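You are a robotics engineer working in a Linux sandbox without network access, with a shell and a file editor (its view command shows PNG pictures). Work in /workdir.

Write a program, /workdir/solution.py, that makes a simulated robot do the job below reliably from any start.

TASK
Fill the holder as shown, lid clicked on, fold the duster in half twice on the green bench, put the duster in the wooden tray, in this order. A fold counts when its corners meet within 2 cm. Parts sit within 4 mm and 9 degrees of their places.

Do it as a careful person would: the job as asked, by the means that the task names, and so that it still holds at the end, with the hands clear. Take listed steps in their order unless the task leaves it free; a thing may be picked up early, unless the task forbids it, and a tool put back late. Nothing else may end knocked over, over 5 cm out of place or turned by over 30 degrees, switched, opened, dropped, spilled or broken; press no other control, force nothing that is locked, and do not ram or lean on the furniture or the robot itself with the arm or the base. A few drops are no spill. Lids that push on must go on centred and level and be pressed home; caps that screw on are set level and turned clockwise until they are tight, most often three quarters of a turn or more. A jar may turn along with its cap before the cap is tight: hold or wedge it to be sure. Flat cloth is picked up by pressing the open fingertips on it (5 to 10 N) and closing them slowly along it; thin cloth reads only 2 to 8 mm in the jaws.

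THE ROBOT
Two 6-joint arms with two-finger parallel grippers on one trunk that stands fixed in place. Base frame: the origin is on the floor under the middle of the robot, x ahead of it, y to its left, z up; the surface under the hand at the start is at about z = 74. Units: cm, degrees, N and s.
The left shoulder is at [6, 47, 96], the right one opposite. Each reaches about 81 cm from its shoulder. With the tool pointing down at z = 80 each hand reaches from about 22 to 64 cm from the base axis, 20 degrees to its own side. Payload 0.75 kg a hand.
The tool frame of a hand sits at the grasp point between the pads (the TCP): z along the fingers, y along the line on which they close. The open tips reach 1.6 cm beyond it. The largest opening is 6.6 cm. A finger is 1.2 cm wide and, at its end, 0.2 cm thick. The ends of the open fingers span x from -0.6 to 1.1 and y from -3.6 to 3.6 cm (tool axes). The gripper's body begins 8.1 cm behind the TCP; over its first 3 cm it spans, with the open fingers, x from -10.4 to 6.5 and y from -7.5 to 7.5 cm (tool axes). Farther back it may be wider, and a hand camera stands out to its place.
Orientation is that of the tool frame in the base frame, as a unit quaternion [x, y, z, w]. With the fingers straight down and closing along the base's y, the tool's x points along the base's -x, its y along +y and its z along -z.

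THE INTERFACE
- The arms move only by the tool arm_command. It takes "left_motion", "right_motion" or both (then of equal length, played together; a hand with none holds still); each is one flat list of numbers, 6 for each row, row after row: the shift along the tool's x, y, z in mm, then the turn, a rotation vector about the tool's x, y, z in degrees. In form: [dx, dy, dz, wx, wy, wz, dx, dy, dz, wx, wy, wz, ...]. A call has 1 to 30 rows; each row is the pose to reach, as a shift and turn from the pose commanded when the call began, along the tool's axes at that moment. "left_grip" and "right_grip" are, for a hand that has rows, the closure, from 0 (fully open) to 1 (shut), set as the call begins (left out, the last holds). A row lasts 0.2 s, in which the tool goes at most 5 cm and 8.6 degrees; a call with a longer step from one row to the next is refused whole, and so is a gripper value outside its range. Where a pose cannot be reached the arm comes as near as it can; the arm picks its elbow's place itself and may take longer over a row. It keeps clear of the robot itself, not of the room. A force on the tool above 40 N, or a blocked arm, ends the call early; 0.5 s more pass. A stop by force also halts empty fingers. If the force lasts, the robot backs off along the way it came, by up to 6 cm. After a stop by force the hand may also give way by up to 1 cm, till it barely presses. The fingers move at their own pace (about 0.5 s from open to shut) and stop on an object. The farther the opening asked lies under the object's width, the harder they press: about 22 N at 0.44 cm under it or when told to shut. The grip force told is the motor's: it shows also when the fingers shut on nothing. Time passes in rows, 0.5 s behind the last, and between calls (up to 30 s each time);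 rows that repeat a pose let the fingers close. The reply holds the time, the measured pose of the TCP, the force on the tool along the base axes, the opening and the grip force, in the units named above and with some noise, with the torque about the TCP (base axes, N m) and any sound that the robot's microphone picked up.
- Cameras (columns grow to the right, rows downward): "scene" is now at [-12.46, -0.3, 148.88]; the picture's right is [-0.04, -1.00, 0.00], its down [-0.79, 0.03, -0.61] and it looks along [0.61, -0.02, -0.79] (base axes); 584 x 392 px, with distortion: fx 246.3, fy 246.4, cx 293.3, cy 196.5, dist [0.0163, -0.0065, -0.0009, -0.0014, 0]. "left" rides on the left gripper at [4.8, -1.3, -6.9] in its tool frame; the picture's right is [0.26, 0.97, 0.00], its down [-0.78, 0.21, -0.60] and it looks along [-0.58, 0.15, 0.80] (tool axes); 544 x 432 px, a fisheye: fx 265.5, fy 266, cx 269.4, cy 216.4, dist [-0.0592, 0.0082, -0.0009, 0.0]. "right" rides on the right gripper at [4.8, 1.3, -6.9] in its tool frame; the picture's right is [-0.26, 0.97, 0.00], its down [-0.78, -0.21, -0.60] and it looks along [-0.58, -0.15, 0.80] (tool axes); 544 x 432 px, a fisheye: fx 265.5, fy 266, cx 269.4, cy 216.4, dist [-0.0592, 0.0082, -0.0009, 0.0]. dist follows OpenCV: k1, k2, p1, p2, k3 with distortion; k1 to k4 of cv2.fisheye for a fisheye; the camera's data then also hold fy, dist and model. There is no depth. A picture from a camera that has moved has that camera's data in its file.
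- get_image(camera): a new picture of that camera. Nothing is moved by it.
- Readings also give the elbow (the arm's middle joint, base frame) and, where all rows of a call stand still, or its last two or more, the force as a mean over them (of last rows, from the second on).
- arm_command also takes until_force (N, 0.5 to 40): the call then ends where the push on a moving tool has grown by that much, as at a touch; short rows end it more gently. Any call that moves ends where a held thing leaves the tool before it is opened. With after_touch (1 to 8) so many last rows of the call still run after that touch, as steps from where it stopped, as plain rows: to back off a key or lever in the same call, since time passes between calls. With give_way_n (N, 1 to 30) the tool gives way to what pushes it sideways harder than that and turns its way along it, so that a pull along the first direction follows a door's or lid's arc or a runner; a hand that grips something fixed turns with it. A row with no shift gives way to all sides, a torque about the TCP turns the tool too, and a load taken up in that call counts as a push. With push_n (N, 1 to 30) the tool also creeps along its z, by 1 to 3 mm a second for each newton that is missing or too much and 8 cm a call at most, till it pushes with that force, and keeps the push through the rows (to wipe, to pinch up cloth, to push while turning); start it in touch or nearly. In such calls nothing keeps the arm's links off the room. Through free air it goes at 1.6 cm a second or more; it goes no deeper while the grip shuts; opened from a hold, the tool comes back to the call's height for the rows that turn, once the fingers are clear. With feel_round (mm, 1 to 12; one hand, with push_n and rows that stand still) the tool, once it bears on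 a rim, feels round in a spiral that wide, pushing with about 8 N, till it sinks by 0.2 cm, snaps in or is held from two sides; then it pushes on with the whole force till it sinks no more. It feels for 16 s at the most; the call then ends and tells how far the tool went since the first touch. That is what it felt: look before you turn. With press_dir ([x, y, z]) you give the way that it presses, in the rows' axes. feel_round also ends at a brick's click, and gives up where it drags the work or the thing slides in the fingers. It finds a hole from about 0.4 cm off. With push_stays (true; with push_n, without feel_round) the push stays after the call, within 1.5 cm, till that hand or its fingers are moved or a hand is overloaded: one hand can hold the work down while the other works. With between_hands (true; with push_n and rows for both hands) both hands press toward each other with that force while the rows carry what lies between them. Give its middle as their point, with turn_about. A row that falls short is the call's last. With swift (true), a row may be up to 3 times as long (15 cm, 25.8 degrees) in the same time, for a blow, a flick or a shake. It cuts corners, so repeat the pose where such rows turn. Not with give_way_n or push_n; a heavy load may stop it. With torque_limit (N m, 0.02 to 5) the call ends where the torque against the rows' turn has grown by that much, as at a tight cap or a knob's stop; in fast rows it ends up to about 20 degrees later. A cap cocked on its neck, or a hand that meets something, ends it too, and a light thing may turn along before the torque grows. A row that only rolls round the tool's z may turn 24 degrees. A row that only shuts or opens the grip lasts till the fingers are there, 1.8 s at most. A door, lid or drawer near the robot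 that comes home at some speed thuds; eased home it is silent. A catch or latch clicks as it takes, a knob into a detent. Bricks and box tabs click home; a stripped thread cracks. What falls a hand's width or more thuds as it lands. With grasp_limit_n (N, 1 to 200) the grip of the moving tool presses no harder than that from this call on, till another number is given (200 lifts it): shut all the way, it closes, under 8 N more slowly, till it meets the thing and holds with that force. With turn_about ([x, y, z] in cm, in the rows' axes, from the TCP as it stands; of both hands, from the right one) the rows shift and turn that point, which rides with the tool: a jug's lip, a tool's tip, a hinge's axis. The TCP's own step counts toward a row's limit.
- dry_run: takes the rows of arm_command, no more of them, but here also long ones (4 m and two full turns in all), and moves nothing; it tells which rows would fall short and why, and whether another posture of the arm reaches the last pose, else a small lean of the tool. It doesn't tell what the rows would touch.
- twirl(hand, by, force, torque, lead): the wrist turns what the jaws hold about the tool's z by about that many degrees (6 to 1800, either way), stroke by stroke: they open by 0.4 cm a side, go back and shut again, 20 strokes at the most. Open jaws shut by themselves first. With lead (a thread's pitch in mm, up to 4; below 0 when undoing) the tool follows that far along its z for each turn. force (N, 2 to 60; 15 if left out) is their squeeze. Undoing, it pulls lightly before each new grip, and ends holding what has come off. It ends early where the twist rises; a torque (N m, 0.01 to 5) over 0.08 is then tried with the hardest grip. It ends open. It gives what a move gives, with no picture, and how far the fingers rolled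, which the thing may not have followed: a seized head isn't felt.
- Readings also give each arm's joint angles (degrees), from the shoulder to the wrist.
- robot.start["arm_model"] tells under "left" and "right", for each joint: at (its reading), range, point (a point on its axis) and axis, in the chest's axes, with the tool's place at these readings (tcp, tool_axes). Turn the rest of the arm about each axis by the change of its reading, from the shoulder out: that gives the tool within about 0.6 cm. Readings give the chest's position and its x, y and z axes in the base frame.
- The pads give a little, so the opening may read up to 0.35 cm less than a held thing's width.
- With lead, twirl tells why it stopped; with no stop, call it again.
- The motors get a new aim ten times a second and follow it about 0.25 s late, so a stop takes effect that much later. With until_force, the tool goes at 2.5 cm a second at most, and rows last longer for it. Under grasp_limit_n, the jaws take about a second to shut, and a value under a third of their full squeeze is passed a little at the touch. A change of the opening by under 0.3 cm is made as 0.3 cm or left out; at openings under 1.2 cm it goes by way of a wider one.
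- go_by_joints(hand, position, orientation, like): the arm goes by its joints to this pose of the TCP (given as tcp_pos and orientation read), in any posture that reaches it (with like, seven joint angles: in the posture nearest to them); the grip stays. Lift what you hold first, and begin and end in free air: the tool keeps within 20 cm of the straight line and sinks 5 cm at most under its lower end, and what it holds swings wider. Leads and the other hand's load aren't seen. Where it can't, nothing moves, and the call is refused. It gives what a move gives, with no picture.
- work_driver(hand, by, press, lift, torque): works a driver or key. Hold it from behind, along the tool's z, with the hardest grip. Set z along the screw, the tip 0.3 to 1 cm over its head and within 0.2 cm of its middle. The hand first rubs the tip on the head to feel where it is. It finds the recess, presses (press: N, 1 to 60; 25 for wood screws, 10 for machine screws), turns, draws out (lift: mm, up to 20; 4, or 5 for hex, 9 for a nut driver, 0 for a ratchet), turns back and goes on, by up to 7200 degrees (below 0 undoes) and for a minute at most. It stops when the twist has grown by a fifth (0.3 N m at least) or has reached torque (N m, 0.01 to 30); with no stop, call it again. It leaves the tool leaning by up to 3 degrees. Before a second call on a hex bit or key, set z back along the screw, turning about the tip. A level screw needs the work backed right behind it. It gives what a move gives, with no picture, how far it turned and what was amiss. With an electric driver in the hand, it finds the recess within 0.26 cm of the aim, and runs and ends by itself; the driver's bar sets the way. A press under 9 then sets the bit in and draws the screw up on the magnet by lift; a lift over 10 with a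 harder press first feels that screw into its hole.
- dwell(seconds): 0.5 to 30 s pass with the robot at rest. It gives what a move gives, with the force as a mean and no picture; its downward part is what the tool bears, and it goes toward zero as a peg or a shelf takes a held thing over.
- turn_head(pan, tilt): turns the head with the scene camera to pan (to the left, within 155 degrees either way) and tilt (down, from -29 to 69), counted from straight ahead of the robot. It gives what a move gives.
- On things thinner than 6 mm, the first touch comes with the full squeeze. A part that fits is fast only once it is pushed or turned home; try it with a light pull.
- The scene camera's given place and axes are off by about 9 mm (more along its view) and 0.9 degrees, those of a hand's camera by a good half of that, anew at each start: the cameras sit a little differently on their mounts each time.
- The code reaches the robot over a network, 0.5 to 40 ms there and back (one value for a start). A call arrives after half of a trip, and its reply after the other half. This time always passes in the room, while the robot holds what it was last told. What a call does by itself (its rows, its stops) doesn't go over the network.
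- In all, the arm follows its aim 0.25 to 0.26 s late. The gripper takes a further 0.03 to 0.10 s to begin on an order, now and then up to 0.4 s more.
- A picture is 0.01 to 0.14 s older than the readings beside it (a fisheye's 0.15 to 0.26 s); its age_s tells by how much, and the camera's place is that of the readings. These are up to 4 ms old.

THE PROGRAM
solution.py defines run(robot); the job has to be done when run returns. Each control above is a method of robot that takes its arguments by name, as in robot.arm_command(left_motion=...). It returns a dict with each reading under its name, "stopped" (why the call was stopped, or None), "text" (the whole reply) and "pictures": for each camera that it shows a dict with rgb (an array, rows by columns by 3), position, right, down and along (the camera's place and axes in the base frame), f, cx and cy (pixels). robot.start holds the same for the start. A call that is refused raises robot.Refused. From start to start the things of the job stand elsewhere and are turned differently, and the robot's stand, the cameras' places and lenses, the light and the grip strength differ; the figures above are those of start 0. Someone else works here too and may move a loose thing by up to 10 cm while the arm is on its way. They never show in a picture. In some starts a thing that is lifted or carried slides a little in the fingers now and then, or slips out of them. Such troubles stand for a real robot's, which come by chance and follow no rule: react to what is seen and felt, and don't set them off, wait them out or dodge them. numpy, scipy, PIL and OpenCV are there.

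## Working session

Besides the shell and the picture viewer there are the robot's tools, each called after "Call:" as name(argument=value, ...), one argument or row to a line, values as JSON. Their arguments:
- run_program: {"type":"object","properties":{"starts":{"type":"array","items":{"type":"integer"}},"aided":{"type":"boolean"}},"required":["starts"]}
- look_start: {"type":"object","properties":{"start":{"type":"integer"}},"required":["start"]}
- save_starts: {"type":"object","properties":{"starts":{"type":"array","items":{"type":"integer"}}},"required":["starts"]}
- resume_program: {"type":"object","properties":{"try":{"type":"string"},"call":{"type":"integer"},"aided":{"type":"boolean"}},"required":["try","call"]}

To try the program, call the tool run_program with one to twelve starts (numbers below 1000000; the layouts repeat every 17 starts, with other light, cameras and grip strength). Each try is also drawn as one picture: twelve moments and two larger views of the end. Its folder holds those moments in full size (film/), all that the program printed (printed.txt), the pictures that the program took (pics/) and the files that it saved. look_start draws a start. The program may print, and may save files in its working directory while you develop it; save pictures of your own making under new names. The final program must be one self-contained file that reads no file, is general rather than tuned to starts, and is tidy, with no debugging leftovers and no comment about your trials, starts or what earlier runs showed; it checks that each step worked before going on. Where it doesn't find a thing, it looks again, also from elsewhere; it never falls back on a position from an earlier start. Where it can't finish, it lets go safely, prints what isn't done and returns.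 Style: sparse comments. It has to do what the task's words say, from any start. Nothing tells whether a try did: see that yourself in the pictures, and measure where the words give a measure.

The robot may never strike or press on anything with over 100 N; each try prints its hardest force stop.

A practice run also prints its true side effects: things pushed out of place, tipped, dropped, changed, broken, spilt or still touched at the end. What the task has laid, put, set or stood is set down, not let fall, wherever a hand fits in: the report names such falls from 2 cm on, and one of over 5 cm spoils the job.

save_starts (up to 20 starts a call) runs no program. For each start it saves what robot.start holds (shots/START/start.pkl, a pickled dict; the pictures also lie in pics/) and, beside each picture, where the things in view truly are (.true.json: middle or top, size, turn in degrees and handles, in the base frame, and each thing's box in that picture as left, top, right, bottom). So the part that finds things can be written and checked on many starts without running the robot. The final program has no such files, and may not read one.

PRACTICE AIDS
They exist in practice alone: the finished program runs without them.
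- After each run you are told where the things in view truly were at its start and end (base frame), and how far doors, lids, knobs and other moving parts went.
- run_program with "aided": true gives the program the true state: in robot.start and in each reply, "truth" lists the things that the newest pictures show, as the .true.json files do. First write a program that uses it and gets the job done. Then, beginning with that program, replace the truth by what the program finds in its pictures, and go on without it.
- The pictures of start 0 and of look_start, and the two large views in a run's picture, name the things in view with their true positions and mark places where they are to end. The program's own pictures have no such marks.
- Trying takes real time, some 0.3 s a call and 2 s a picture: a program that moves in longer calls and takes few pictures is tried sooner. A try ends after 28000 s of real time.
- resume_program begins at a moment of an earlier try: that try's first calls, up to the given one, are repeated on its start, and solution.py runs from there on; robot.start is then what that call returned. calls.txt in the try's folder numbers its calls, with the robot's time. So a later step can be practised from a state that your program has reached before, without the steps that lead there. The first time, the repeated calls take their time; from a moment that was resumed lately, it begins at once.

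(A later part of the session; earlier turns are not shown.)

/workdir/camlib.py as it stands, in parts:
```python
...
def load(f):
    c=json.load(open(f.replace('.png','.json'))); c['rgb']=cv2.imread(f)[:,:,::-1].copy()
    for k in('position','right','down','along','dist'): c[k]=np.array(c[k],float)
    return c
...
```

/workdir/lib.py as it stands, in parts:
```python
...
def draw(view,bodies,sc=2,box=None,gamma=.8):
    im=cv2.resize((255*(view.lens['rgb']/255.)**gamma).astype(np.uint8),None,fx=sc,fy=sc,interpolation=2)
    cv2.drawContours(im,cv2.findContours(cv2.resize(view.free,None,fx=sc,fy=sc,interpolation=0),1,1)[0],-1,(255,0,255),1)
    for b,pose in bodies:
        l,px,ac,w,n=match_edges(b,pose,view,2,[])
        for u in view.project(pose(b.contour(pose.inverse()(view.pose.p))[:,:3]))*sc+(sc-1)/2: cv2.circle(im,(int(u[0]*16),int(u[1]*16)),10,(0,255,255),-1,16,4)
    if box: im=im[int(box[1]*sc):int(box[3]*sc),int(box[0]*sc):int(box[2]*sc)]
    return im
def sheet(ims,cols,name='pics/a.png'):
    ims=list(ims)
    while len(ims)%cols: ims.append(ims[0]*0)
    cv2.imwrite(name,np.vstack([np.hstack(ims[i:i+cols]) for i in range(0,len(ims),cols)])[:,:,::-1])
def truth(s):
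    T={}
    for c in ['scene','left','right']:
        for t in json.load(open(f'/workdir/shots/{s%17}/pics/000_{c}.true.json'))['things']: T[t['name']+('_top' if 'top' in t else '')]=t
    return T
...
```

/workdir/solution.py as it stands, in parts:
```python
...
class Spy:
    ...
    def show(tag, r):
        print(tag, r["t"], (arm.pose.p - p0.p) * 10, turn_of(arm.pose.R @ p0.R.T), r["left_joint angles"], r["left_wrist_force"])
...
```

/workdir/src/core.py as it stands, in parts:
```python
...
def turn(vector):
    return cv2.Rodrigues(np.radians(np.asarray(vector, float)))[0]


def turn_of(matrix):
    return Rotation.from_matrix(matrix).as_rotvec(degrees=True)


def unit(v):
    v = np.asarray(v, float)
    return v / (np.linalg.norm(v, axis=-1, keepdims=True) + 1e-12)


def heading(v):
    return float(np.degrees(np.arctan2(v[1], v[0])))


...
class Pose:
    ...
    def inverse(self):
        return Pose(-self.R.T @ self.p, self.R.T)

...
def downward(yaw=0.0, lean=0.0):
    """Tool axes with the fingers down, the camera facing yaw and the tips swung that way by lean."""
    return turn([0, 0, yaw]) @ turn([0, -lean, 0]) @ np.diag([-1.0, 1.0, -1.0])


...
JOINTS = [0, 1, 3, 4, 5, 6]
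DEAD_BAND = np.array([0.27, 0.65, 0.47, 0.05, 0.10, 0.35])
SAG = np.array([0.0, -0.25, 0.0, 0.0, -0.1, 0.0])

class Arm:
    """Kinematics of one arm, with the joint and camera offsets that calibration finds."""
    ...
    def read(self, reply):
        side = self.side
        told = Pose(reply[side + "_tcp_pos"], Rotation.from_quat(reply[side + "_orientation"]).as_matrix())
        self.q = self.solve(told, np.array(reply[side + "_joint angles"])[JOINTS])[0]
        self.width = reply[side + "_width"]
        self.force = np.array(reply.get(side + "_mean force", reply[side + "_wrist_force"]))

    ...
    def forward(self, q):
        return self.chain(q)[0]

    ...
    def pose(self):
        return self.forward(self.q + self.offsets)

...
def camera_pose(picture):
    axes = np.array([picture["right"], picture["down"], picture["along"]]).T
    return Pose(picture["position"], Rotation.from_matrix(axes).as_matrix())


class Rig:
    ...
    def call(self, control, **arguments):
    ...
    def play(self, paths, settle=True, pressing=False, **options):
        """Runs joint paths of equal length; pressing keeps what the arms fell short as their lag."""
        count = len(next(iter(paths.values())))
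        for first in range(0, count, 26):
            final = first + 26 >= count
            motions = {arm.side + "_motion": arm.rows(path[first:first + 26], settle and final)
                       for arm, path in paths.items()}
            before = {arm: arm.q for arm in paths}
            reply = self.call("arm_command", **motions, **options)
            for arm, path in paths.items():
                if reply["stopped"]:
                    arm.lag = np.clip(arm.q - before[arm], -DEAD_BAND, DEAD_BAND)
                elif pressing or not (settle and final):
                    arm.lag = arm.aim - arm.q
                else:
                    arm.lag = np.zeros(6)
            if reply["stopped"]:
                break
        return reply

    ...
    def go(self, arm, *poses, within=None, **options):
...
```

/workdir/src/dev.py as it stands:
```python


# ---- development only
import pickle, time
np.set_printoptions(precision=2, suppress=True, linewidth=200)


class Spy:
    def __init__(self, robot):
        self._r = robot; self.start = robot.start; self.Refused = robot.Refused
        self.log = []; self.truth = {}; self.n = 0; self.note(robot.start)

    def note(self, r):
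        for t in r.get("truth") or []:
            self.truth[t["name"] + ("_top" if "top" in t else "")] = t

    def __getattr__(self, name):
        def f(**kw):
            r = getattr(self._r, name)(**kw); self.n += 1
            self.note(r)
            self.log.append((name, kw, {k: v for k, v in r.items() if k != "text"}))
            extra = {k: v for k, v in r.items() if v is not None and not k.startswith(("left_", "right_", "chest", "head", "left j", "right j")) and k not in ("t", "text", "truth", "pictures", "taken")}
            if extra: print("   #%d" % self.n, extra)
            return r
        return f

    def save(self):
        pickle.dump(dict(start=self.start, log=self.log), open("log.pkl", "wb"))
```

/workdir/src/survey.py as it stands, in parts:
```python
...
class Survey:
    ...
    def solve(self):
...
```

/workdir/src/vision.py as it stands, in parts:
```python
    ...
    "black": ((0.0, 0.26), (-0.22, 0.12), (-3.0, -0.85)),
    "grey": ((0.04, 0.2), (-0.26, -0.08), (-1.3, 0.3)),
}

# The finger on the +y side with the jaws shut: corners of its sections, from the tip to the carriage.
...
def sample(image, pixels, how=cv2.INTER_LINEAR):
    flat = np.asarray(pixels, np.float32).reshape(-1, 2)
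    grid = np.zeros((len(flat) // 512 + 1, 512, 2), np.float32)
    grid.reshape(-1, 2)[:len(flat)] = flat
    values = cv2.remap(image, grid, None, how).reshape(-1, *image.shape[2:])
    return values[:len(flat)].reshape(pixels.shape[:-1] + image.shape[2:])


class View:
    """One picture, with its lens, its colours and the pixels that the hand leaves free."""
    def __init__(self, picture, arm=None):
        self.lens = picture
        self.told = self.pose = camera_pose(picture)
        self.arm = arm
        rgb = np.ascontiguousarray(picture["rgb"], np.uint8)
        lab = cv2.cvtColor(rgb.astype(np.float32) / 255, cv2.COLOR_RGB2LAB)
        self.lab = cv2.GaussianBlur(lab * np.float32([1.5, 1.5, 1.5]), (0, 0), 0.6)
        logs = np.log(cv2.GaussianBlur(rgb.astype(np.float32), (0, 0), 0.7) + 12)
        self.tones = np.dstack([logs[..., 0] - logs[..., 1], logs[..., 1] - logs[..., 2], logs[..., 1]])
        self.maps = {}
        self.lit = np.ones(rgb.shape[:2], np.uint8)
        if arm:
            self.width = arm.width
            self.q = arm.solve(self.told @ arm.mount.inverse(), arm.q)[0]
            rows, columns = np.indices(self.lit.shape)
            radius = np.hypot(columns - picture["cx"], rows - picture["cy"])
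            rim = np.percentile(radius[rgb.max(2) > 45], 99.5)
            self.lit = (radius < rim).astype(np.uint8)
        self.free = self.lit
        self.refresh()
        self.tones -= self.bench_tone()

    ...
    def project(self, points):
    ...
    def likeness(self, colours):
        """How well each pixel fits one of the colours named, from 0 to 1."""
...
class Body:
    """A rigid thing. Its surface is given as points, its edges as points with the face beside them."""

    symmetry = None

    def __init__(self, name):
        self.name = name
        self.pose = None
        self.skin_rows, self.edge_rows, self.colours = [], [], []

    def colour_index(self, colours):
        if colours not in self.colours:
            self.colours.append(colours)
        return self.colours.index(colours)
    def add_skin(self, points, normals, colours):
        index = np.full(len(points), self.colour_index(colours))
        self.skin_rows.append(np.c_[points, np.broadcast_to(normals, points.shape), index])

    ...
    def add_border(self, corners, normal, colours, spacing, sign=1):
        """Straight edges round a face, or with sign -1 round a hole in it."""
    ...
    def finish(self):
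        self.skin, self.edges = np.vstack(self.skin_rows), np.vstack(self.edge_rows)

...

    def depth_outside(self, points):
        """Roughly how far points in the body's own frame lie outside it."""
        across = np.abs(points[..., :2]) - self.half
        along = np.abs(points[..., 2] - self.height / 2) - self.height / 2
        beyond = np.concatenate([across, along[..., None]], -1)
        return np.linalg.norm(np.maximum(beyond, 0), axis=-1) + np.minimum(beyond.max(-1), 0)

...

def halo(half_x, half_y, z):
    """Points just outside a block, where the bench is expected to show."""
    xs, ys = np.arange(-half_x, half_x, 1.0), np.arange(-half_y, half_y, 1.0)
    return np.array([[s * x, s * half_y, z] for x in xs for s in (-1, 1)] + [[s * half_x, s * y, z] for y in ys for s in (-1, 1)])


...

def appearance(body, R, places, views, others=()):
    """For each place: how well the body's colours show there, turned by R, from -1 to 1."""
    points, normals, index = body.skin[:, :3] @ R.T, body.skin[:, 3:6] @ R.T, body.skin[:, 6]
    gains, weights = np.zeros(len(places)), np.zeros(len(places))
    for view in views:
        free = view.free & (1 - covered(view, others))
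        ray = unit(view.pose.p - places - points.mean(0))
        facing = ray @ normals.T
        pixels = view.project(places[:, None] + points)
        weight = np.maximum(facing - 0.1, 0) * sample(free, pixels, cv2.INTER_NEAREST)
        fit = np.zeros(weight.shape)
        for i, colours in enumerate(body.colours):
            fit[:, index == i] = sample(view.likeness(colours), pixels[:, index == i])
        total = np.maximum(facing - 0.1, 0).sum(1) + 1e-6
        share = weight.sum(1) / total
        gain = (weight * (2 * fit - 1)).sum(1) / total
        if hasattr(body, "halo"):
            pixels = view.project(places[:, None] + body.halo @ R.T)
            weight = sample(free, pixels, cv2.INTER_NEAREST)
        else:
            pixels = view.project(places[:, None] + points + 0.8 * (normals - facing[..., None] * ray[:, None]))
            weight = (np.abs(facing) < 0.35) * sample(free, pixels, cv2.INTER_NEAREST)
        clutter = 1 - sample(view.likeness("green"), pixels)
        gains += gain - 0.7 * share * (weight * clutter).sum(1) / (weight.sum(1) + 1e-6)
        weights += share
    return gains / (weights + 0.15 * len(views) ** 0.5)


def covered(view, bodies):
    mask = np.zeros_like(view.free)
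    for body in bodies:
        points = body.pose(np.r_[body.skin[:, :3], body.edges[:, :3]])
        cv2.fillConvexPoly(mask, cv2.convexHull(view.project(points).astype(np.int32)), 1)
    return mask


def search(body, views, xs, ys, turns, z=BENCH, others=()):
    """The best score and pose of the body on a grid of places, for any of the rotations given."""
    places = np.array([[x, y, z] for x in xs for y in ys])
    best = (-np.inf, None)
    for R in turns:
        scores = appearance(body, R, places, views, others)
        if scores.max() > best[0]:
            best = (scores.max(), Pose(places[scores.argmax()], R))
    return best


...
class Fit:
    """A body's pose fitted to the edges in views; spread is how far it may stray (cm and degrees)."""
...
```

```bash
cd /workdir; head -45 runs/008_start0/printed.txt
```

```text
zero3 5.7 [ 0.1 -0.   0.1] [-0. -0. -0.] [22.0, 21.8, 0.0, 85.5, 0.0, 73.0, 111.9] [0.4, 0.4, 0.5]
zero3 6.9 [ 0.1 -0.1  0.1] [-0. -0. -0.] [22.0, 21.8, 0.0, 85.5, 0.0, 73.0, 111.9] [-0.1, 0.7, -0.1]
zero3 8.0 [ 0.2 -0.1  0.2] [-0. -0. -0.] [22.0, 21.8, 0.0, 85.5, 0.0, 73.0, 111.9] [-0.8, -0.8, 0.2]
zero3 9.1 [ 0.2 -0.1  0.2] [-0. -0. -0.] [22.0, 21.8, 0.0, 85.5, 0.0, 73.0, 111.9] [-0.2, -0.3, -0.9]
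zero3 10.3 [ 0.2 -0.1  0.3] [-0. -0. -0.] [22.0, 21.8, 0.0, 85.5, 0.0, 73.0, 111.9] [-0.2, 0.5, -0.8]
zero3 11.4 [ 0.3 -0.1  0.3] [-0. -0. -0.] [22.0, 21.8, 0.0, 85.5, 0.0, 73.0, 111.9] [-0.4, 0.3, -0.1]
dwell 12.4 [ 0.3 -0.1  0.4] [-0. -0. -0.] [22.0, 21.7, 0.0, 85.5, 0.0, 73.0, 111.9] [0.2, 0.0, -0.1]
dwell 13.4 [ 0.3 -0.1  0.4] [-0.   -0.16 -0.  ] [22.0, 21.7, 0.0, 85.5, 0.0, 73.0, 111.9] [0.5, -0.7, 0.0]
dwell 14.5 [ 0.4 -0.1  0.4] [-0.   -0.16 -0.  ] [22.0, 21.7, 0.0, 85.5, 0.0, 73.0, 111.9] [0.2, -0.4, 0.6]
dwell 15.5 [ 0.4 -0.1  0.5] [-0.   -0.16 -0.  ] [22.0, 21.7, 0.0, 85.5, 0.0, 73.0, 111.9] [-0.1, -0.2, 0.4]
zero1 16.3 [ 0.4 -0.1  0.5] [-0.   -0.16 -0.  ] [22.0, 21.7, 0.0, 85.5, 0.0, 73.0, 111.9] [0.0, 0.1, -0.4]
zero1 17.0 [ 0.4 -0.1  0.5] [-0.   -0.16 -0.  ] [22.0, 21.7, 0.0, 85.5, 0.0, 73.0, 111.9] [-0.4, 1.1, -0.2]
zero1 17.7 [ 0.4 -0.1  0.5] [-0.   -0.16 -0.  ] [22.0, 21.7, 0.0, 85.5, 0.0, 73.0, 111.9] [0.2, 1.1, 0.1]
zero1 18.5 [ 0.4 -0.1  0.2] [ 0.   -0.16  0.16] [22.0, 21.7, 0.0, 85.5, 0.0, 73.0, 111.9] [0.8, 0.9, 1.0]
x+.5 19.6 [ 0.5 -0.1  0.2] [ 0.   -0.16  0.16] [22.0, 21.7, 0.0, 85.5, 0.0, 73.0, 111.9] [0.2, -0.2, 0.5]
x+.5 20.7 [ 0.7 -0.3  0.2] [-0.08 -0.24  0.32] [22.0, 21.7, 0.0, 85.5, 0.0, 72.9, 112.2] [1.2, 0.0, 0.2]
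x+.5 21.9 [ 0.6 -0.3  0.2] [-0.08 -0.24  0.32] [22.1, 21.7, 0.0, 85.5, 0.0, 72.9, 112.2] [1.0, -0.7, 0.9]
x+.5 23.0 [ 0.6 -0.3  0.1] [-0.08 -0.24  0.32] [22.1, 21.7, 0.0, 85.5, 0.0, 72.9, 112.2] [1.4, -0.3, 0.2]
x+.5 24.1 [ 0.5 -0.4  0.1] [-0.08 -0.24  0.32] [22.1, 21.7, 0.0, 85.5, 0.0, 72.9, 112.2] [1.0, 0.0, -0.1]
x+.5 25.3 [ 0.1 -0.1 -0.7] [-0.08 -0.08  0.32] [22.1, 21.7, 0.0, 85.8, 0.0, 72.7, 112.2] [2.6, -0.8, 0.1]
x+.5 26.4 [-0.7  0.2 -1.5] [ 0.   -0.    0.32] [22.1, 21.7, 0.0, 86.0, 0.0, 72.6, 112.2] [2.8, -0.6, 0.7]
x+.5 27.5 [-1.1  0.3 -1.7] [ 0.   -0.    0.32] [22.1, 21.7, 0.0, 86.0, 0.0, 72.6, 112.2] [2.8, -0.8, 0.6]
x+.5 28.6 [-1.6  0.6 -2.3] [0.08 0.08 0.32] [22.1, 21.6, 0.0, 86.2, 0.0, 72.6, 112.2] [2.9, -1.4, -0.1]
x+.5 29.8 [-1.8  0.6 -2.3] [0.08 0.08 0.32] [22.1, 21.6, 0.0, 86.2, 0.0, 72.6, 112.2] [2.7, -0.9, -0.5]
x+.5 30.9 [-2.5  0.7 -2.9] [0.16 0.16 0.32] [22.1, 21.6, 0.0, 86.4, 0.0, 72.5, 112.2] [2.8, -1.0, -0.7]
x+.5 32.0 [-2.9  0.8 -3.2] [0.16 0.16 0.32] [22.1, 21.6, 0.0, 86.5, 0.0, 72.5, 112.2] [3.6, -1.1, -0.2]
x+.5 33.2 [-3.   0.8 -3.1] [0.16 0.16 0.32] [22.1, 21.5, 0.0, 86.6, 0.0, 72.5, 112.3] [3.1, -1.6, -0.3]
x+.5 34.3 [-3.4  0.9 -3.5] [0.16 0.16 0.32] [22.1, 21.5, 0.0, 86.7, 0.0, 72.4, 112.3] [2.7, 0.1, -0.4]
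x+.5 35.4 [-3.6  0.8 -2.9] [0.08 0.08 0.32] [22.1, 21.4, 0.0, 86.7, 0.0, 72.4, 112.3] [3.4, -1.9, -0.8]
x+.5 36.6 [-4.7  1.4 -3.1] [0.16 0.16 0.32] [22.1, 21.2, 0.0, 87.0, 0.0, 72.4, 112.3] [2.1, -1.0, -0.8]
dwell 37.6 [-4.9  1.3 -3. ] [0.16 0.16 0.32] [22.1, 21.2, 0.0, 87.1, 0.0, 72.4, 112.3] [3.0, -1.2, 0.0]
dwell 38.6 [-5.   1.3 -3. ] [0.16 0.16 0.32] [22.1, 21.1, 0.0, 87.1, 0.0, 72.3, 112.3] [3.0, -0.7, -1.5]
dwell 39.7 [-5.1  1.3 -2.9] [0.16 0.16 0.32] [22.2, 21.1, 0.0, 87.1, 0.0, 72.3, 112.3] [3.1, -0.8, -0.8]
z+1 40.8 [-5.4  1.4 -3.9] [0.16 0.16 0.32] [22.2, 21.1, 0.0, 87.4, 0.0, 72.1, 112.3] [3.3, -1.4, 0.1]
z+1 41.9 [-5.6  1.4 -3.9] [0.16 0.16 0.32] [22.2, 21.1, 0.0, 87.4, 0.0, 72.1, 112.3] [2.7, -1.0, 0.0]
z+1 43.1 [-6.   1.3 -5. ] [0.08 0.08 0.32] [22.2, 21.1, 0.0, 87.7, 0.0, 71.8, 112.3] [2.7, 0.1, -0.4]
z+1 44.2 [-6.   1.3 -5. ] [0.08 0.08 0.32] [22.2, 21.0, 0.0, 87.7, 0.0, 71.7, 112.3] [2.7, 0.3, -0.2]
z+1 45.3 [-5.3  1.2 -5.2] [-0.08 -0.08  0.32] [22.2, 21.0, 0.0, 87.8, 0.0, 71.4, 112.3] [1.9, -0.3, -0.3]
z+1 46.5 [-5.4  1.2 -5.3] [ 0.   -0.16  0.32] [22.2, 21.0, 0.0, 87.8, 0.0, 71.4, 112.3] [1.5, -0.9, 0.4]
z+1 47.6 [-5.1  1.  -5.3] [-0.08 -0.24  0.32] [22.2, 21.0, 0.0, 87.8, 0.0, 71.3, 112.3] [2.1, -1.0, 0.0]
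z+1 48.8 [-5.2  0.8 -6.4] [ 0.   -0.32  0.32] [22.2, 21.0, 0.0, 88.0, 0.0, 71.0, 112.3] [1.8, 0.0, 0.4]
z+1 49.9 [-5.4  0.8 -6.5] [-0.08 -0.24  0.32] [22.2, 21.0, 0.0, 88.1, 0.0, 71.0, 112.3] [2.5, -0.1, 0.8]
z+1 51.0 [-4.7  0.3 -6.6] [-0.24 -0.41  0.32] [22.2, 21.0, 0.0, 88.1, 0.0, 70.8, 112.3] [0.7, -0.6, 0.9]
z+1 52.1 [-5.1  0.5 -7.4] [-0.24 -0.41  0.32] [22.2, 21.0, 0.0, 88.2, 0.0, 70.6, 112.3] [1.8, -0.3, 0.6]
z+1 53.3 [-5.   0.3 -7.8] [-0.32 -0.49  0.32] [22.2, 21.0, 0.0, 88.4, 0.0, 70.4, 112.3] [1.6, -0.5, 1.3]
```

```bash
cd /workdir; cat > t8.py <<'E'
from lib import *
np.set_printoptions(precision=2)
for s in (0,9):
    L=pickle.load(open(f'runs/007_start{s}/mot.pkl','rb'));arm=Arm(L['start'],'left');R=L['rec']
    for tag in('ramp','rand'):
        I=[i for i,r in enumerate(R) if r[0]==tag]
        lag=np.array([R[i][1][-1]-R[i][2] for i in I]);dq=np.array([R[i][2]-R[i-1][2] for i in I]);ask=np.array([R[i][1][-1]-R[i-1][2] for i in I])
        for j in range(6):
            f=lag[dq[:,j]>.13,j];b=lag[dq[:,j]<-.13,j]
            print(s,tag,j,'fwd %.2f±%.2f (%d) back %.2f±%.2f (%d)  D %.2f c %.2f'%(f.mean(),f.std(),len(f),b.mean(),b.std(),len(b),(f.mean()-b.mean())/2,(f.mean()+b.mean())/2))
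    if s==9:
        for j in (0,1,2,4):
            o=np.argsort(ask[:,j]);print(j,' '.join('%.2f>%.2f'%(a,b) for a,b in zip(ask[o,j],dq[o,j])))
E
python t8.py
```

```text
0 ramp 0 fwd 0.14±0.07 (8) back -0.15±0.06 (11)  D 0.14 c -0.00
0 ramp 1 fwd 0.33±0.15 (7) back -0.86±0.03 (7)  D 0.59 c -0.27
0 ramp 2 fwd 0.07±0.33 (7) back -0.11±0.16 (12)  D 0.09 c -0.02
0 ramp 3 fwd -0.12±0.11 (9) back -0.13±0.09 (10)  D 0.00 c -0.12
0 ramp 4 fwd -0.23±0.24 (23) back 0.03±0.21 (22)  D -0.13 c -0.10
0 ramp 5 fwd -0.03±0.21 (9) back -0.13±0.17 (13)  D 0.05 c -0.08
0 rand 0 fwd 0.27±0.14 (19) back -0.23±0.10 (10)  D 0.25 c 0.02
0 rand 1 fwd 0.27±0.22 (19) back -1.09±0.19 (8)  D 0.68 c -0.41
0 rand 2 fwd 0.41±0.33 (22) back -0.26±0.30 (23)  D 0.33 c 0.07
0 rand 3 fwd -0.02±0.15 (28) back -0.12±0.09 (14)  D 0.05 c -0.07
0 rand 4 fwd -0.17±0.23 (24) back -0.02±0.18 (23)  D -0.07 c -0.09
0 rand 5 fwd 0.30±0.16 (20) back -0.30±0.17 (22)  D 0.30 c 0.00
9 ramp 0 fwd 0.21±0.07 (8) back -0.24±0.05 (9)  D 0.23 c -0.02
9 ramp 1 fwd 0.35±0.11 (4) back -0.89±0.09 (6)  D 0.62 c -0.27
9 ramp 2 fwd 0.06±0.10 (10) back -0.22±0.12 (9)  D 0.14 c -0.08
9 ramp 3 fwd -0.02±0.10 (14) back 0.12±0.09 (11)  D -0.07 c 0.05
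9 ramp 4 fwd -0.06±0.20 (18) back 0.16±0.18 (18)  D -0.11 c 0.05
9 ramp 5 fwd 0.19±0.21 (13) back -0.13±0.19 (8)  D 0.16 c 0.03
9 rand 0 fwd 0.25±0.09 (22) back -0.29±0.09 (10)  D 0.27 c -0.02
9 rand 1 fwd 0.38±0.12 (20) back -0.87±0.13 (9)  D 0.63 c -0.25
9 rand 2 fwd 0.28±0.22 (24) back -0.42±0.27 (20)  D 0.35 c -0.07
9 rand 3 fwd 0.07±0.12 (23) back -0.02±0.12 (21)  D 0.04 c 0.02
9 rand 4 fwd 0.08±0.18 (18) back 0.15±0.21 (30)  D -0.03 c 0.12
9 rand 5 fwd 0.20±0.19 (21) back -0.31±0.19 (22)  D 0.26 c -0.06
0 -0.78>-0.65 -0.74>-0.40 -0.68>-0.48 -0.67>-0.19 -0.65>-0.36 -0.58>-0.32 -0.56>-0.25 -0.52>-0.15 -0.51>-0.25 -0.50>-0.10 -0.48>-0.27 -0.32>0.04 -0.26>-0.01 -0.25>0.00 -0.22>0.02 -0.17>-0.01 -0.17>-0.04 -0.15>-0.04 -0.15>-0.05 -0.14>0.01 -0.12>0.02 -0.10>0.03 -0.02>0.03 -0.02>-0.02 0.04>0.02 0.05>-0.00 0.11>0.01 0.12>0.01 0.15>-0.01 0.17>-0.06 0.18>-0.07 0.22>0.05 0.25>-0.05 0.28>-0.03 0.30>0.00 0.31>0.19 0.33>0.21 0.35>0.12 0.39>0.14 0.40>0.22 0.41>0.14 0.46>0.06 0.48>0.04 0.50>0.26 0.55>0.40 0.57>0.14 0.58>0.20 0.60>0.37 0.61>0.30 0.61>0.31 0.62>0.33 0.63>0.34 0.66>0.52 0.68>0.43 0.71>0.50 0.71>0.54 0.72>0.35 0.73>0.60 0.77>0.40 0.79>0.43
1 -1.74>-1.03 -1.62>-0.73 -1.57>-0.47 -1.55>-0.71 -1.44>-0.43 -1.37>-0.46 -1.21>-0.55 -1.21>-0.10 -1.13>-0.20 -1.06>0.01 -0.99>-0.22 -0.85>-0.06 -0.83>-0.09 -0.80>0.03 -0.77>-0.03 -0.68>-0.05 -0.67>0.01 -0.62>-0.02 -0.61>-0.02 -0.61>-0.03 -0.51>0.08 -0.50>-0.06 -0.49>-0.04 -0.47>-0.09 -0.44>0.05 -0.38>0.09 -0.34>0.01 -0.33>-0.01 -0.22>-0.03 -0.21>0.05 -0.07>-0.00 -0.06>-0.04 0.00>-0.04 0.02>0.06 0.03>-0.02 0.04>0.07 0.08>-0.02 0.22>-0.02 0.48>-0.01 0.49>0.05 0.50>0.16 0.65>0.29 0.68>0.20 0.75>0.39 0.75>0.22 0.81>0.25 0.88>0.50 0.91>0.38 1.00>0.56 1.06>0.91 1.06>0.78 1.07>0.89 1.11>0.83 1.16>0.66 1.20>0.66 1.23>0.90 1.25>0.88 1.26>0.95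 1.27>1.08 1.32>0.89
2 -1.55>-1.05 -1.51>-1.12 -1.47>-1.09 -1.47>-1.02 -1.46>-1.37 -1.40>-0.92 -1.39>-1.37 -1.35>-0.77 -1.31>-0.20 -1.21>-1.05 -1.20>-0.64 -1.17>-0.26 -1.16>-0.63 -1.15>-0.99 -1.04>-1.05 -0.97>-0.57 -0.89>-0.44 -0.75>-0.21 -0.68>-0.23 -0.58>-0.24 -0.50>-0.03 -0.43>0.07 -0.35>-0.03 -0.35>0.03 -0.16>0.10 -0.05>0.10 -0.00>0.09 0.04>-0.05 0.13>-0.11 0.14>0.01 0.17>-0.08 0.20>0.02 0.21>0.11 0.28>-0.09 0.36>0.16 0.37>0.13 0.54>0.11 0.67>0.29 0.68>0.24 0.69>0.31 0.73>0.67 0.82>0.84 0.88>0.63 0.92>1.29 0.96>0.69 0.96>0.34 1.16>0.79 1.17>0.76 1.18>0.91 1.25>0.61 1.32>1.33 1.36>0.92 1.37>0.90 1.39>1.23 1.48>1.06 1.49>1.32 1.54>1.04 1.54>1.09 1.59>1.52 1.59>1.41
4 -0.89>-0.94 -0.88>-1.01 -0.76>-0.51 -0.72>-0.64 -0.64>-0.45 -0.63>-0.91 -0.59>-0.46 -0.54>-0.75 -0.53>-0.88 -0.51>-0.59 -0.49>-0.88 -0.47>-0.66 -0.46>-0.62 -0.43>-0.57 -0.42>-0.70 -0.39>-0.41 -0.35>-0.36 -0.32>-0.16 -0.29>-0.34 -0.29>0.11 -0.25>-0.20 -0.24>0.07 -0.19>-0.26 -0.14>-0.41 -0.13>0.02 -0.12>0.03 -0.11>-0.13 -0.10>0.03 -0.09>-0.10 -0.09>-0.21 -0.06>-0.45 -0.05>-0.42 0.01>0.09 0.01>-0.18 0.04>0.03 0.04>-0.00 0.09>-0.43 0.11>-0.20 0.17>0.44 0.18>0.23 0.19>0.42 0.20>0.02 0.24>0.35 0.25>-0.03 0.26>0.31 0.37>0.11 0.40>0.40 0.40>0.47 0.41>0.24 0.41>0.22 0.41>0.18 0.45>0.32 0.46>0.17 0.48>0.27 0.50>-0.19 0.50>0.33 0.54>0.13 0.56>0.45 0.58>0.30 0.67>0.59
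```

```bash
cd /workdir; cat > src/t_mot.py <<'E'


def run(robot):
    spy = Spy(robot); rig = Rig(spy); arm = rig.left; rng = np.random.default_rng(0)
    rig.go(arm, Pose([48, 30, 93], downward(90))); q0 = arm.q
    def watch(tag, n):
        out = []
        for k in range(n):
            r = robot.get_image(camera="left"); q = arm.solve(camera_pose(r["pictures"]["left"]) @ arm.mount.inverse(), arm.q)[0]
            out.append(np.r_[r.get("t", 0), q - q0])
        print(tag); print(np.array(out).T)
    def step(d, n=3):
        s = arm.pose.inverse() @ arm.forward(arm.q + d)
        r = rig.call("arm_command", left_motion=[float(v) for v in np.r_[10 * s.p, turn_of(s.R)]] * n)
        print("step", d, r["t"], arm.q - q0)
    watch("after go", 6)
    step(np.array([0, 0, 0, 0, 1., 0])); watch("wrist", 12)
    for k in range(8): step(np.full(6, .1))
    watch("all", 14)
    for k in range(8): step(np.array([0, 0, 0, 0, .1, 0]))
    for k in range(8): step(np.array([0, 0, 0, 0, 0, .1]))
    for k in range(8): step(np.array([0, 0, 0, 0.1, 0, 0]))
E
cd src; cat core.py vision.py survey.py dev.py t_mot.py > ../solution.py
```

```text
(no output)
```

Call:
run_program(
  starts=[0],
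)

```text
start 0: the program ran to its end; ended at 44 s after 66 calls; force stops 0; side effects: none; picture: runs/009_start0/film.png
truly, at the start (base frame, cm): polish tin middle [42.6, 28.0, 76.1], turned -127.0 degrees; lemon oil bottle middle [49.0, 45.1, 78.7], turned 162.0 degrees; round wax brush middle [49.6, 22.2, 79.6], turned -173.0 degrees; pale filler stick middle [43.6, 42.2, 77.1], turned 76.0 degrees; dark filler stick middle [29.1, 27.3, 77.1], turned -91.0 degrees; red lid middle [39.0, 18.1, 74.6], turned 103.0 degrees; duster middle [49.1, -3.8, 74.0], its own corners [[31.6, 14.1, 74.1], [31.5, -20.2, 74.1], [65.7, -21.0, 74.1], [65.8, 13.4, 74.1]], 100% lying open; green bench top [65.0, -3.0, 74.0], turned -90.0 degrees; wooden tray top [45.5, -36.4, 74.5], turned -105.0 degrees; wooden tray middle [45.5, -36.4, 75.5], turned -105.0 degrees; leaflet middle [80.7, 25.6, 87.3], turned -107.0 degrees
truly, at the end (base frame, cm): polish tin middle [42.6, 28.0, 76.1], turned -127.0 degrees; lemon oil bottle middle [49.0, 45.1, 78.7], turned 162.0 degrees; round wax brush middle [49.6, 22.2, 79.6], turned -173.0 degrees; pale filler stick middle [43.6, 42.2, 77.1], turned 76.0 degrees; dark filler stick middle [29.1, 27.3, 77.1], turned -91.0 degrees; red lid middle [39.0, 18.1, 74.6], turned 103.0 degrees; duster middle [49.1, -3.8, 74.0], its own corners [[31.6, 14.1, 74.1], [31.5, -20.2, 74.1], [65.7, -21.0, 74.1], [65.8, 13.4, 74.1]], 100% lying open; green bench top [65.0, -3.0, 74.0], turned -90.0 degrees; wooden tray top [45.5, -36.4, 74.5], turned -105.0 degrees; leaflet middle [80.7, 25.6, 87.3], turned -107.0 degrees; wooden tray middle [45.5, -36.4, 75.5], turned -105.0 degrees
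0.1 0.1 0.1 0.1 0.1 0.1] 11.1 [ 0.01 -0.04  0.11  0.57  1.29  0.01]
step [0.1 0.1 0.1 0.1 0.1 0.1] 12.2 [ 0.2  -0.02  0.35  0.6   1.27  0.2 ]
step [0.1 0.1 0.1 0.1 0.1 0.1] 13.3 [ 0.31 -0.09  0.5   0.82  1.27  0.4 ]
step [0.1 0.1 0.1 0.1 0.1 0.1] 14.6 [0.4  0.22 0.46 0.68 1.94 0.53]
step [0.1 0.1 0.1 0.1 0.1 0.1] 15.7 [0.43 0.22 0.6  1.15 1.61 0.42]
all
[[0.   0.   0.   0.   0.   0.   0.   0.   0.   0.   0.   0.   0.   0.  ]
 [0.27 0.27 0.27 0.27 0.27 0.27 0.27 0.28 0.28 0.28 0.28 0.28 0.28 0.28]
 [0.25 0.25 0.25 0.25 0.25 0.25 0.25 0.23 0.23 0.23 0.23 0.23 0.24 0.24]
 [0.61 0.61 0.61 0.61 0.61 0.61 0.61 0.63 0.63 0.63 0.63 0.63 0.64 0.64]
 [1.19 1.19 1.19 1.19 1.19 1.19 1.19 1.19 1.19 1.19 1.19 1.19 1.19 1.19]
 [1.6  1.6  1.6  1.61 1.61 1.61 1.61 1.6  1.6  1.6  1.61 1.61 1.59 1.59]
 [0.23 0.23 0.23 0.23 0.23 0.23 0.23 0.24 0.24 0.24 0.23 0.23 0.23 0.23]]
step [0.  0.  0.  0.  0.1 0. ] 17.5 [0.57 0.26 0.57 1.09 2.07 0.67]
step [0.  0.  0.  0.  0.1 0. ] 18.6 [0.57 0.27 0.58 1.09 2.05 0.67]
step [0.  0.  0.  0.  0.1 0. ] 19.7 [0.59 0.26 0.6  1.09 2.05 0.68]
step [0.  0.  0.  0.  0.1 0. ] 20.9 [0.6  0.29 0.62 1.09 2.   0.69]
step [0.  0.  0.  0.  0.1 0. ] 22.0 [0.62 0.58 0.52 1.04 2.52 0.65]
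step [0.  0.  0.  0.  0.1 0. ] 23.1 [0.6  0.53 0.6  1.08 2.39 0.61]
step [0.  0.  0.  0.  0.1 0. ] 24.3 [0.6  0.55 0.56 1.08 2.41 0.62]
step [0.  0.  0.  0.  0.1 0. ] 25.4 [0.56 0.63 0.46 1.19 2.47 0.55]
step [0.  0.  0.  0.  0.  0.1] 26.5 [0.61 0.61 0.52 1.08 2.4  0.62]
step [0.  0.  0.  0.  0.  0.1] 27.7 [0.61 0.59 0.54 1.08 2.39 0.63]
step [0.  0.  0.  0.  0.  0.1] 28.8 [0.62 0.57 0.57 1.08 2.38 0.63]
step [0.  0.  0.  0.  0.  0.1] 29.9 [0.62 0.58 0.58 1.08 2.36 0.63]
step [0.  0.  0.  0.  0.  0.1] 31.1 [0.66 0.59 0.52 0.86 2.69 1.15]
step [0.  0.  0.  0.  0.  0.1] 32.4 [0.67 0.59 0.51 0.86 2.69 1.16]
step [0.  0.  0.  0.  0.  0.1] 33.5 [0.67 0.59 0.51 0.86 2.69 1.16]
step [0.  0.  0.  0.  0.  0.1] 34.7 [0.68 0.6  0.49 0.86 2.7  1.17]
step [0.  0.  0.  0.1 0.  0. ] 35.8 [0.63 0.64 0.43 1.08 2.8  1.22]
step [0.  0.  0.  0.1 0.  0. ] 36.9 [0.63 0.66 0.4  1.08 2.81 1.22]
step [0.  0.  0.  0.1 0.  0. ] 38.1 [0.62 0.68 0.38 1.08 2.82 1.21]
step [0.  0.  0.  0.1 0.  0. ] 39.2 [0.63 0.67 0.41 1.08 2.8  1.22]
step [0.  0.  0.  0.1 0.  0. ] 40.3 [0.62 0.67 0.42 1.09 2.79 1.37]
step [0.  0.  0.  0.1 0.  0. ] 41.5 [0.6  0.66 0.49 1.62 2.68 1.36]
step [0.  0.  0.  0.1 0.  0. ] 42.6 [0.6  0.66 0.49 1.62 2.68 1.36]
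step [0.  0.  0.  0.1 0.  0. ] 43.7 [0.61 0.69 0.45 1.62 2.7  1.37]
```

```bash
cd /workdir; head -36 runs/009_start0/printed.txt
```

```text
after go
[[ 0.    0.    0.    0.    0.    0.  ]
 [-0.15 -0.15 -0.15 -0.15 -0.15 -0.15]
 [-0.07 -0.07 -0.07 -0.07 -0.07 -0.07]
 [ 0.13  0.13  0.13  0.13  0.13  0.13]
 [ 0.07  0.07  0.07  0.07  0.07  0.07]
 [-0.16 -0.16 -0.16 -0.16 -0.16 -0.16]
 [-0.19 -0.19 -0.19 -0.19 -0.19 -0.19]]
step [0. 0. 0. 0. 1. 0.] 6.0 [-0.03 -0.05  0.09  0.27  0.82  0.05]
wrist
[[ 0.    0.    0.    0.    0.    0.    0.    0.    0.    0.    0.    0.  ]
 [-0.13 -0.13 -0.13 -0.13 -0.13 -0.13 -0.13 -0.13 -0.13 -0.13 -0.13 -0.13]
 [-0.08 -0.08 -0.08 -0.08 -0.08 -0.08 -0.08 -0.08 -0.08 -0.08 -0.08 -0.08]
 [ 0.15  0.15  0.15  0.15  0.15  0.15  0.15  0.14  0.14  0.14  0.14  0.14]
 [ 0.3   0.3   0.3   0.3   0.3   0.3   0.3   0.3   0.3   0.3   0.3   0.3 ]
 [ 0.75  0.75  0.75  0.75  0.75  0.75  0.75  0.77  0.77  0.77  0.77  0.77]
 [-0.16 -0.16 -0.16 -0.16 -0.16 -0.16 -0.16 -0.16 -0.16 -0.16 -0.16 -0.16]]
step [0.1 0.1 0.1 0.1 0.1 0.1] 7.7 [-0.02  0.02 -0.01  0.35  1.26  0.04]
step [0.1 0.1 0.1 0.1 0.1 0.1] 8.8 [-0.01 -0.03  0.06  0.4   1.12  0.04]
step [0.1 0.1 0.1 0.1 0.1 0.1] 9.9 [-0.02 -0.05  0.13  0.45  0.97  0.01]
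step [0.1 0.1 0.1 0.1 0.1 0.1] 11.1 [ 0.01 -0.04  0.11  0.57  1.29  0.01]
step [0.1 0.1 0.1 0.1 0.1 0.1] 12.2 [ 0.2  -0.02  0.35  0.6   1.27  0.2 ]
step [0.1 0.1 0.1 0.1 0.1 0.1] 13.3 [ 0.31 -0.09  0.5   0.82  1.27  0.4 ]
step [0.1 0.1 0.1 0.1 0.1 0.1] 14.6 [0.4  0.22 0.46 0.68 1.94 0.53]
step [0.1 0.1 0.1 0.1 0.1 0.1] 15.7 [0.43 0.22 0.6  1.15 1.61 0.42]
all
[[0.   0.   0.   0.   0.   0.   0.   0.   0.   0.   0.   0.   0.   0.  ]
 [0.27 0.27 0.27 0.27 0.27 0.27 0.27 0.28 0.28 0.28 0.28 0.28 0.28 0.28]
 [0.25 0.25 0.25 0.25 0.25 0.25 0.25 0.23 0.23 0.23 0.23 0.23 0.24 0.24]
 [0.61 0.61 0.61 0.61 0.61 0.61 0.61 0.63 0.63 0.63 0.63 0.63 0.64 0.64]
 [1.19 1.19 1.19 1.19 1.19 1.19 1.19 1.19 1.19 1.19 1.19 1.19 1.19 1.19]
 [1.6  1.6  1.6  1.61 1.61 1.61 1.61 1.6  1.6  1.6  1.61 1.61 1.59 1.59]
 [0.23 0.23 0.23 0.23 0.23 0.23 0.23 0.24 0.24 0.24 0.23 0.23 0.23 0.23]]
step [0.  0.  0.  0.  0.1 0. ] 17.5 [0.57 0.26 0.57 1.09 2.07 0.67]
step [0.  0.  0.  0.  0.1 0. ] 18.6 [0.57 0.27 0.58 1.09 2.05 0.67]
step [0.  0.  0.  0.  0.1 0. ] 19.7 [0.59 0.26 0.6  1.09 2.05 0.68]
```

```bash
cd /workdir; cat > t9.py <<'E'
from lib import *
np.set_printoptions(precision=3)
for s in (0,9):
    L=pickle.load(open(f'runs/004_start{s}/log.pkl','rb'));st=L['start'];arm=Arm(st,'left');print(arm.mount.p, st['pictures']['left']['position'],st['pictures']['left']['right'])
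    for c,i,p in L['pics'][:32:2]:
        r=L['log'][i][3];arm.read(r);m=arm.pose.inverse()@camera_pose(p)
        print(m.p-arm.mount.p,turn_of(m.R@arm.mount.R.T),'| base',camera_pose(p).p-(arm.pose@arm.mount).p,'q',arm.q-np.array(r['left_joint angles'])[JOINTS])
E
python t9.py
```

```text
[ 4.83  -1.219 -6.927] [ 34.01  28.42 104.55] [-0.253  0.967  0.014]
[-0.042 -0.053  0.018] [-0.03  -0.006 -0.03 ] | base [ 0.033 -0.053 -0.031] q [-0.069 -0.026  0.069  0.038  0.043 -0.119]
[-0.011 -0.038  0.021] [-0.096 -0.013  0.09 ] | base [ 0.007 -0.038 -0.022] q [-0.025 -0.004 -0.019  0.128  0.024  0.052]
[-0.03   0.002  0.017] [0.053 0.065 0.048] | base [ 0.03   0.002 -0.018] q [ 0.001  0.034 -0.008 -0.077 -0.022  0.137]
[-0.035 -0.024  0.017] [0.042 0.077 0.005] | base [ 0.035 -0.024 -0.018] q [ 0.007 -0.036 -0.001 -0.072 -0.093 -0.021]
[ 0.007 -0.01   0.037] [ 0.007 -0.002 -0.004] | base [-0.007 -0.01  -0.037] q [-0.048  0.009 -0.069  0.029  0.094 -0.004]
[-0.004 -0.02   0.049] [0.018 0.012 0.072] | base [ 0.004 -0.019 -0.049] q [ 0.011  0.019 -0.057 -0.008  0.052  0.053]
[-0.032 -0.039  0.029] [-0.099  0.045  0.109] | base [ 0.032 -0.039 -0.029] q [-0.055 -0.024  0.015  0.078 -0.009 -0.014]
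[-0.036 -0.017  0.03 ] [-0.074  0.01  -0.03 ] | base [ 0.036 -0.017 -0.03 ] q [ 0.012 -0.033  0.051  0.052 -0.027 -0.04 ]
[-0.014 -0.021  0.045] [-0.067  0.043  0.029] | base [ 0.014 -0.021 -0.046] q [-0.044 -0.108  0.078  0.058 -0.118 -0.037]
[-0.05  -0.018  0.025] [0.004 0.001 0.055] | base [ 0.049  0.019 -0.026] q [0.017 0.004 0.029 0.036 0.022 0.041]
[-0.088 -0.047  0.023] [-0.093  0.004 -0.012] | base [ 0.054  0.083 -0.024] q [-0.053 -0.093  0.175  0.08  -0.158 -0.102]
[-0.017 -0.034  0.017] [ 0.001  0.038 -0.002] | base [-0.009 -0.037 -0.017] q [-0.011 -0.056 -0.014 -0.014 -0.042 -0.042]
[-0.036 -0.088  0.041] [-0.151  0.039  0.038] | base [-0.085 -0.044 -0.041] q [-0.054  0.027 -0.118  0.02   0.153  0.019]
[-0.075  0.015  0.032] [-0.078  0.033  0.078] | base [ 0.061 -0.001 -0.057] q [-0.05  -0.419  0.836  0.075 -0.382  0.057]
[-0.013 -0.008 -0.009] [-0.058 -0.036 -0.063] | base [ 0.005 -0.008  0.014] q [ 0.026  0.021 -0.067  0.025  0.037 -0.085]
[-0.001 -0.02  -0.03 ] [-0.045  0.06   0.087] | base [-0.019 -0.014  0.027] q [-0.03   0.021 -0.013  0.169  0.004 -0.113]
[ 4.806 -1.294 -6.906] [ 39.79  29.71 105.17] [-0.251  0.968  0.012]
[-0.029  0.009 -0.001] [ 0.002  0.041 -0.037] | base [ 0.028  0.009 -0.009] q [-0.023  0.006 -0.067  0.013  0.033  0.001]
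[-0.027 -0.005 -0.016] [-0.024  0.042 -0.016] | base [ 0.029 -0.005  0.011] q [-0.027  0.032 -0.043 -0.03  -0.017 -0.015]
[-0.043  0.005  0.001] [-0.027  0.008 -0.04 ] | base [ 0.043  0.004 -0.001] q [-0.014  0.02   0.017  0.11   0.106 -0.101]
[-0.032 -0.008 -0.018] [-0.075  0.02   0.013] | base [ 0.032 -0.008  0.018] q [-0.103  0.081 -0.093  0.113  0.084 -0.114]
[-0.036  0.001  0.009] [-0.028  0.067 -0.094] | base [ 0.036  0.    -0.009] q [-0.038 -0.044 -0.022  0.032  0.059 -0.107]
[-0.03  -0.025 -0.002] [ 0.041  0.08  -0.097] | base [ 0.03  -0.025  0.002] q [-0.049  0.023 -0.037 -0.057  0.027 -0.062]
[-0.058 -0.025 -0.041] [ 0.037  0.133 -0.077] | base [ 0.058 -0.024  0.041] q [ 0.002 -0.103  0.11  -0.012 -0.112 -0.051]
[-0.006 -0.002  0.03 ] [-0.044 -0.009 -0.072] | base [ 0.006 -0.003 -0.03 ] q [-0.046  0.047 -0.154  0.102  0.125 -0.117]
[-0.003 -0.003 -0.018] [ 0.044  0.028 -0.021] | base [ 0.003 -0.003  0.018] q [-0.026  0.123 -0.146 -0.015  0.127 -0.034]
[-0.02   0.018  0.007] [-0.054  0.062 -0.157] | base [ 0.004  0.026 -0.007] q [ 0.01   0.028 -0.129  0.069  0.052 -0.149]
[-0.001  0.034 -0.008] [-0.035  0.1   -0.115] | base [-0.034  0.004  0.008] q [-0.012  0.017 -0.092 -0.06   0.1   -0.106]
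[-0.014 -0.023 -0.015] [-0.004 -0.014 -0.096] | base [-0.004 -0.027  0.015] q [-0.09   0.083 -0.104 -0.038  0.042 -0.126]
[-0.067  0.008 -0.008] [-0.019 -0.009 -0.062] | base [ 0.014 -0.066  0.008] q [-0.007  0.048 -0.045  0.017 -0.031 -0.035]
[-0.013 -0.005 -0.014] [-0.046  0.013  0.022] | base [ 0.018 -0.005  0.007] q [-0.059  0.084 -0.205  0.03   0.099  0.017]
[-0.032 -0.032 -0.001] [ 0.03   0.049 -0.09 ] | base [ 0.029 -0.032  0.014] q [-0.088  0.052 -0.02   0.142  0.044 -0.168]
[-0.003  0.007  0.015] [ 0.05   0.059 -0.063] | base [ 0.009  0.007 -0.012] q [-0.104 -0.058 -0.01   0.058  0.074 -0.201]
```

```bash
cd /workdir; python - <<'E'
s=open('src/core.py').read()
s=s.replace('''DEAD_BAND = np.array([0.27, 0.65, 0.47, 0.05, 0.10, 0.35])
SAG = np.array([0.0, -0.25, 0.0, 0.0, -0.1, 0.0])''','''DEAD_BAND = np.array([0.27, 0.63, 0.38, 0.04, 0.04, 0.28])
SAG = np.array([0.0, -0.27, 0.0, 0.0, 0.0, 0.0])''')
s=s.replace('''                    arm.lag = np.zeros(6)
            if reply''','''                    arm.lag = np.clip(0.4 * (arm.aim - arm.q), -0.2, 0.2)
            if reply''')
open('src/core.py','w').write(s)

s=open('src/vision.py').read()
s=s.replace('''            self.width = arm.width
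            self.q = arm.solve(self.told @ arm.mount.inverse(), arm.q)[0]
''','''            self.width, self.q = arm.width, arm.q
''')
s=s.replace('''    "grey": ((0.04, 0.2), (-0.26, -0.08), (-1.3, 0.3)),
''','''    "grey": ((0.04, 0.2), (-0.26, -0.08), (-1.3, 0.3)),
    "paper": ((0.06, 0.32), (-0.3, -0.03), (0.25, 2.0)),
''')
s=s.replace('''def halo(half_x''','''class Leaflet(Body):
    """An A3 card that leans back; its frame lies in the middle of its foot."""

    slope = np.array([0.451, 0.0, 0.892])

    def __init__(self):
        super().__init__("leaflet")
        normal, side = np.array([-0.892, 0.0, 0.451]), np.array([0.0, 1.0, 0.0])
        corners = [21 * side, -21 * side, 29.7 * self.slope - 21 * side, 29.7 * self.slope + 21 * side]
        self.add_border(corners, normal, "paper", 1.0)
        self.add_skin(np.array([s * self.slope + y * side for s in (1, 2, 9, 16, 28) for y in range(-20, 21, 2)]), normal, "paper")
        self.finish()
        self.halo = np.array([[-1.5, y, 0] for y in range(-20, 21, 2)] + [[x, y, 0] for x in range(0, 12) for y in (-23, 23)])

    def depth_outside(self, points):
        x, y, z = np.moveaxis(points, -1, 0)
        return np.max([0.451 * z - 0.892 * x, np.abs(y) - 21, z - 26.6], 0)


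def halo(half_x''')
a=s.index('def appearance');b=s.index('def covered')
s=s[:a]+'''def appearance(body, R, places, views, others=()):
    """For each place: how well the body shows there, turned by R (1 at best), and how much of it is in view."""
    points, normals, index = body.skin[:, :3] @ R.T, body.skin[:, 3:6] @ R.T, body.skin[:, 6]
    gains, weights = np.zeros(len(places)), np.zeros(len(places))
    for view in views:
        free = view.free & (1 - covered(view, others))
        ray = unit(view.pose.p - places - points.mean(0))
        facing = np.maximum(ray @ normals.T - 0.1, 0)
        pixels = view.project(places[:, None] + points)
        weight = facing * sample(free, pixels, cv2.INTER_NEAREST) / (facing.sum(1)[:, None] + 1e-6)
        fit = np.zeros(weight.shape)
        for i, colours in enumerate(body.colours):
            fit[:, index == i] = sample(view.likeness(colours), pixels[:, index == i])
        share = weight.sum(1)
        pixels = view.project(places[:, None] + body.surround(R, ray))
        around = sample(free, pixels, cv2.INTER_NEAREST)
        clutter = (around * (1 - sample(view.likeness("green"), pixels))).sum(1)
        gains += (weight * (2 * fit - 1)).sum(1) - 0.7 * share * (clutter + 0.5) / (around.sum(1) + 1)
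        weights += share
    return gains / (weights + 0.15 * len(views) ** 0.5), weights


'''+s[b:]
s=s.replace("scores = appearance(body, R, places, views, others)\n","scores = appearance(body, R, places, views, others)[0]\n")
s=s.replace('''    def depth_outside(self, points):
        """Roughly''','''    def surround(self, R, rays):
        """Points just outside the outline, where the bench is expected to show."""
        if self.halo is not None:
            return self.halo @ R.T
        axis = R[:, 2]
        across = unit(np.cross(axis, rays))[:, None]
        ahead = unit(np.cross(rays, across[:, 0]))[:, None]
        levels = np.linspace(0, self.height, 5)[:, None] * axis
        wide = 1.2 * self.radius + 0.5
        long = wide * np.abs(rays @ axis)[:, None, None] + 0.5
        return np.concatenate([levels + wide * across, levels - wide * across,
                               levels[-1] + long * ahead, levels[0] - long * ahead], 1)

    def depth_outside(self, points):
        """Roughly''')
s=s.replace('''    symmetry = None

''','''    symmetry = halo = None

''')
open('src/vision.py','w').write(s)
E
cat > t4.py <<'E'
from lib import *
import time
ims=[]
for s in range(17):
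    st=pickle.load(open(f'shots/{s}/start.pkl','rb'));T=truth(s)
    v=View(st['pictures']['scene']);t0=time.time()
    H=Leaflet()
    sc,p=search(H,[v],np.arange(45,105,1.5),np.arange(-10,70,2.),[turn([0,0,a]) for a in range(-36,37,6)])
    f=Fit(H,[v],p,[2,2,.01,.01,.01,5],(6,3,2,1.5));t=T.get('leaflet')
    print(s,'%.2f %.2f'%(sc,f.support),f.pose(14.85*H.slope),'%.1f'%heading(f.pose.R[:,0]),t and (f.pose(14.85*H.slope)-t['centre'],t['yaw']+90),'%.1fs'%(time.time()-t0))
    if s in (0,3,5,8,11,15): ims.append(draw(v,[(H,f.pose)],2.6,(100,40,400,210)))
sheet(ims,2)
E
python t4.py
```

```text
0 0.29 0.75 [74.37 25.91 87.25] -17.6 (array([-6.33,  0.31, -0.05]), -17.0) 0.6s
1 0.00 0.30 [86.02 29.14 87.25] 28.9 None 0.5s
2 0.17 0.30 [87.55 22.46 87.25] 35.3 None 0.4s
3 0.46 0.76 [74.6  34.47 87.25] 7.1 None 0.4s
4 -0.20 0.73 [79.94 34.79 87.25] -18.6 None 0.5s
5 -0.33 0.65 [93.02 12.32 87.25] -10.3 None 0.5s
6 0.37 0.65 [90.32 30.54 87.25] -14.6 None 0.5s
7 0.32 0.67 [75.34 17.25 87.25] -4.2 (array([-1.36, -0.55, -0.05]), -6.0) 0.5s
8 -0.05 0.39 [103.19  30.2   87.25] -30.7 None 0.4s
9 0.40 0.63 [94.2  33.5  87.25] -9.7 None 0.5s
10 0.04 0.25 [87.22 10.82 87.25] -27.6 None 0.5s
11 0.29 0.70 [68.96 43.75 87.25] -1.8 (array([-1.94,  0.85, -0.05]), -2.0) 0.5s
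12 0.55 0.80 [80.87 25.94 87.25] 10.2 None 0.5s
13 0.13 0.53 [83.59 35.97 87.25] -12.3 None 0.5s
14 0.08 0.56 [89.53 25.91 87.25] -8.4 None 0.5s
15 -0.10 0.29 [93.3  20.68 87.25] -20.2 None 0.4s
16 -0.13 0.46 [100.23  21.73  87.25] -17.5 None 0.5s
```

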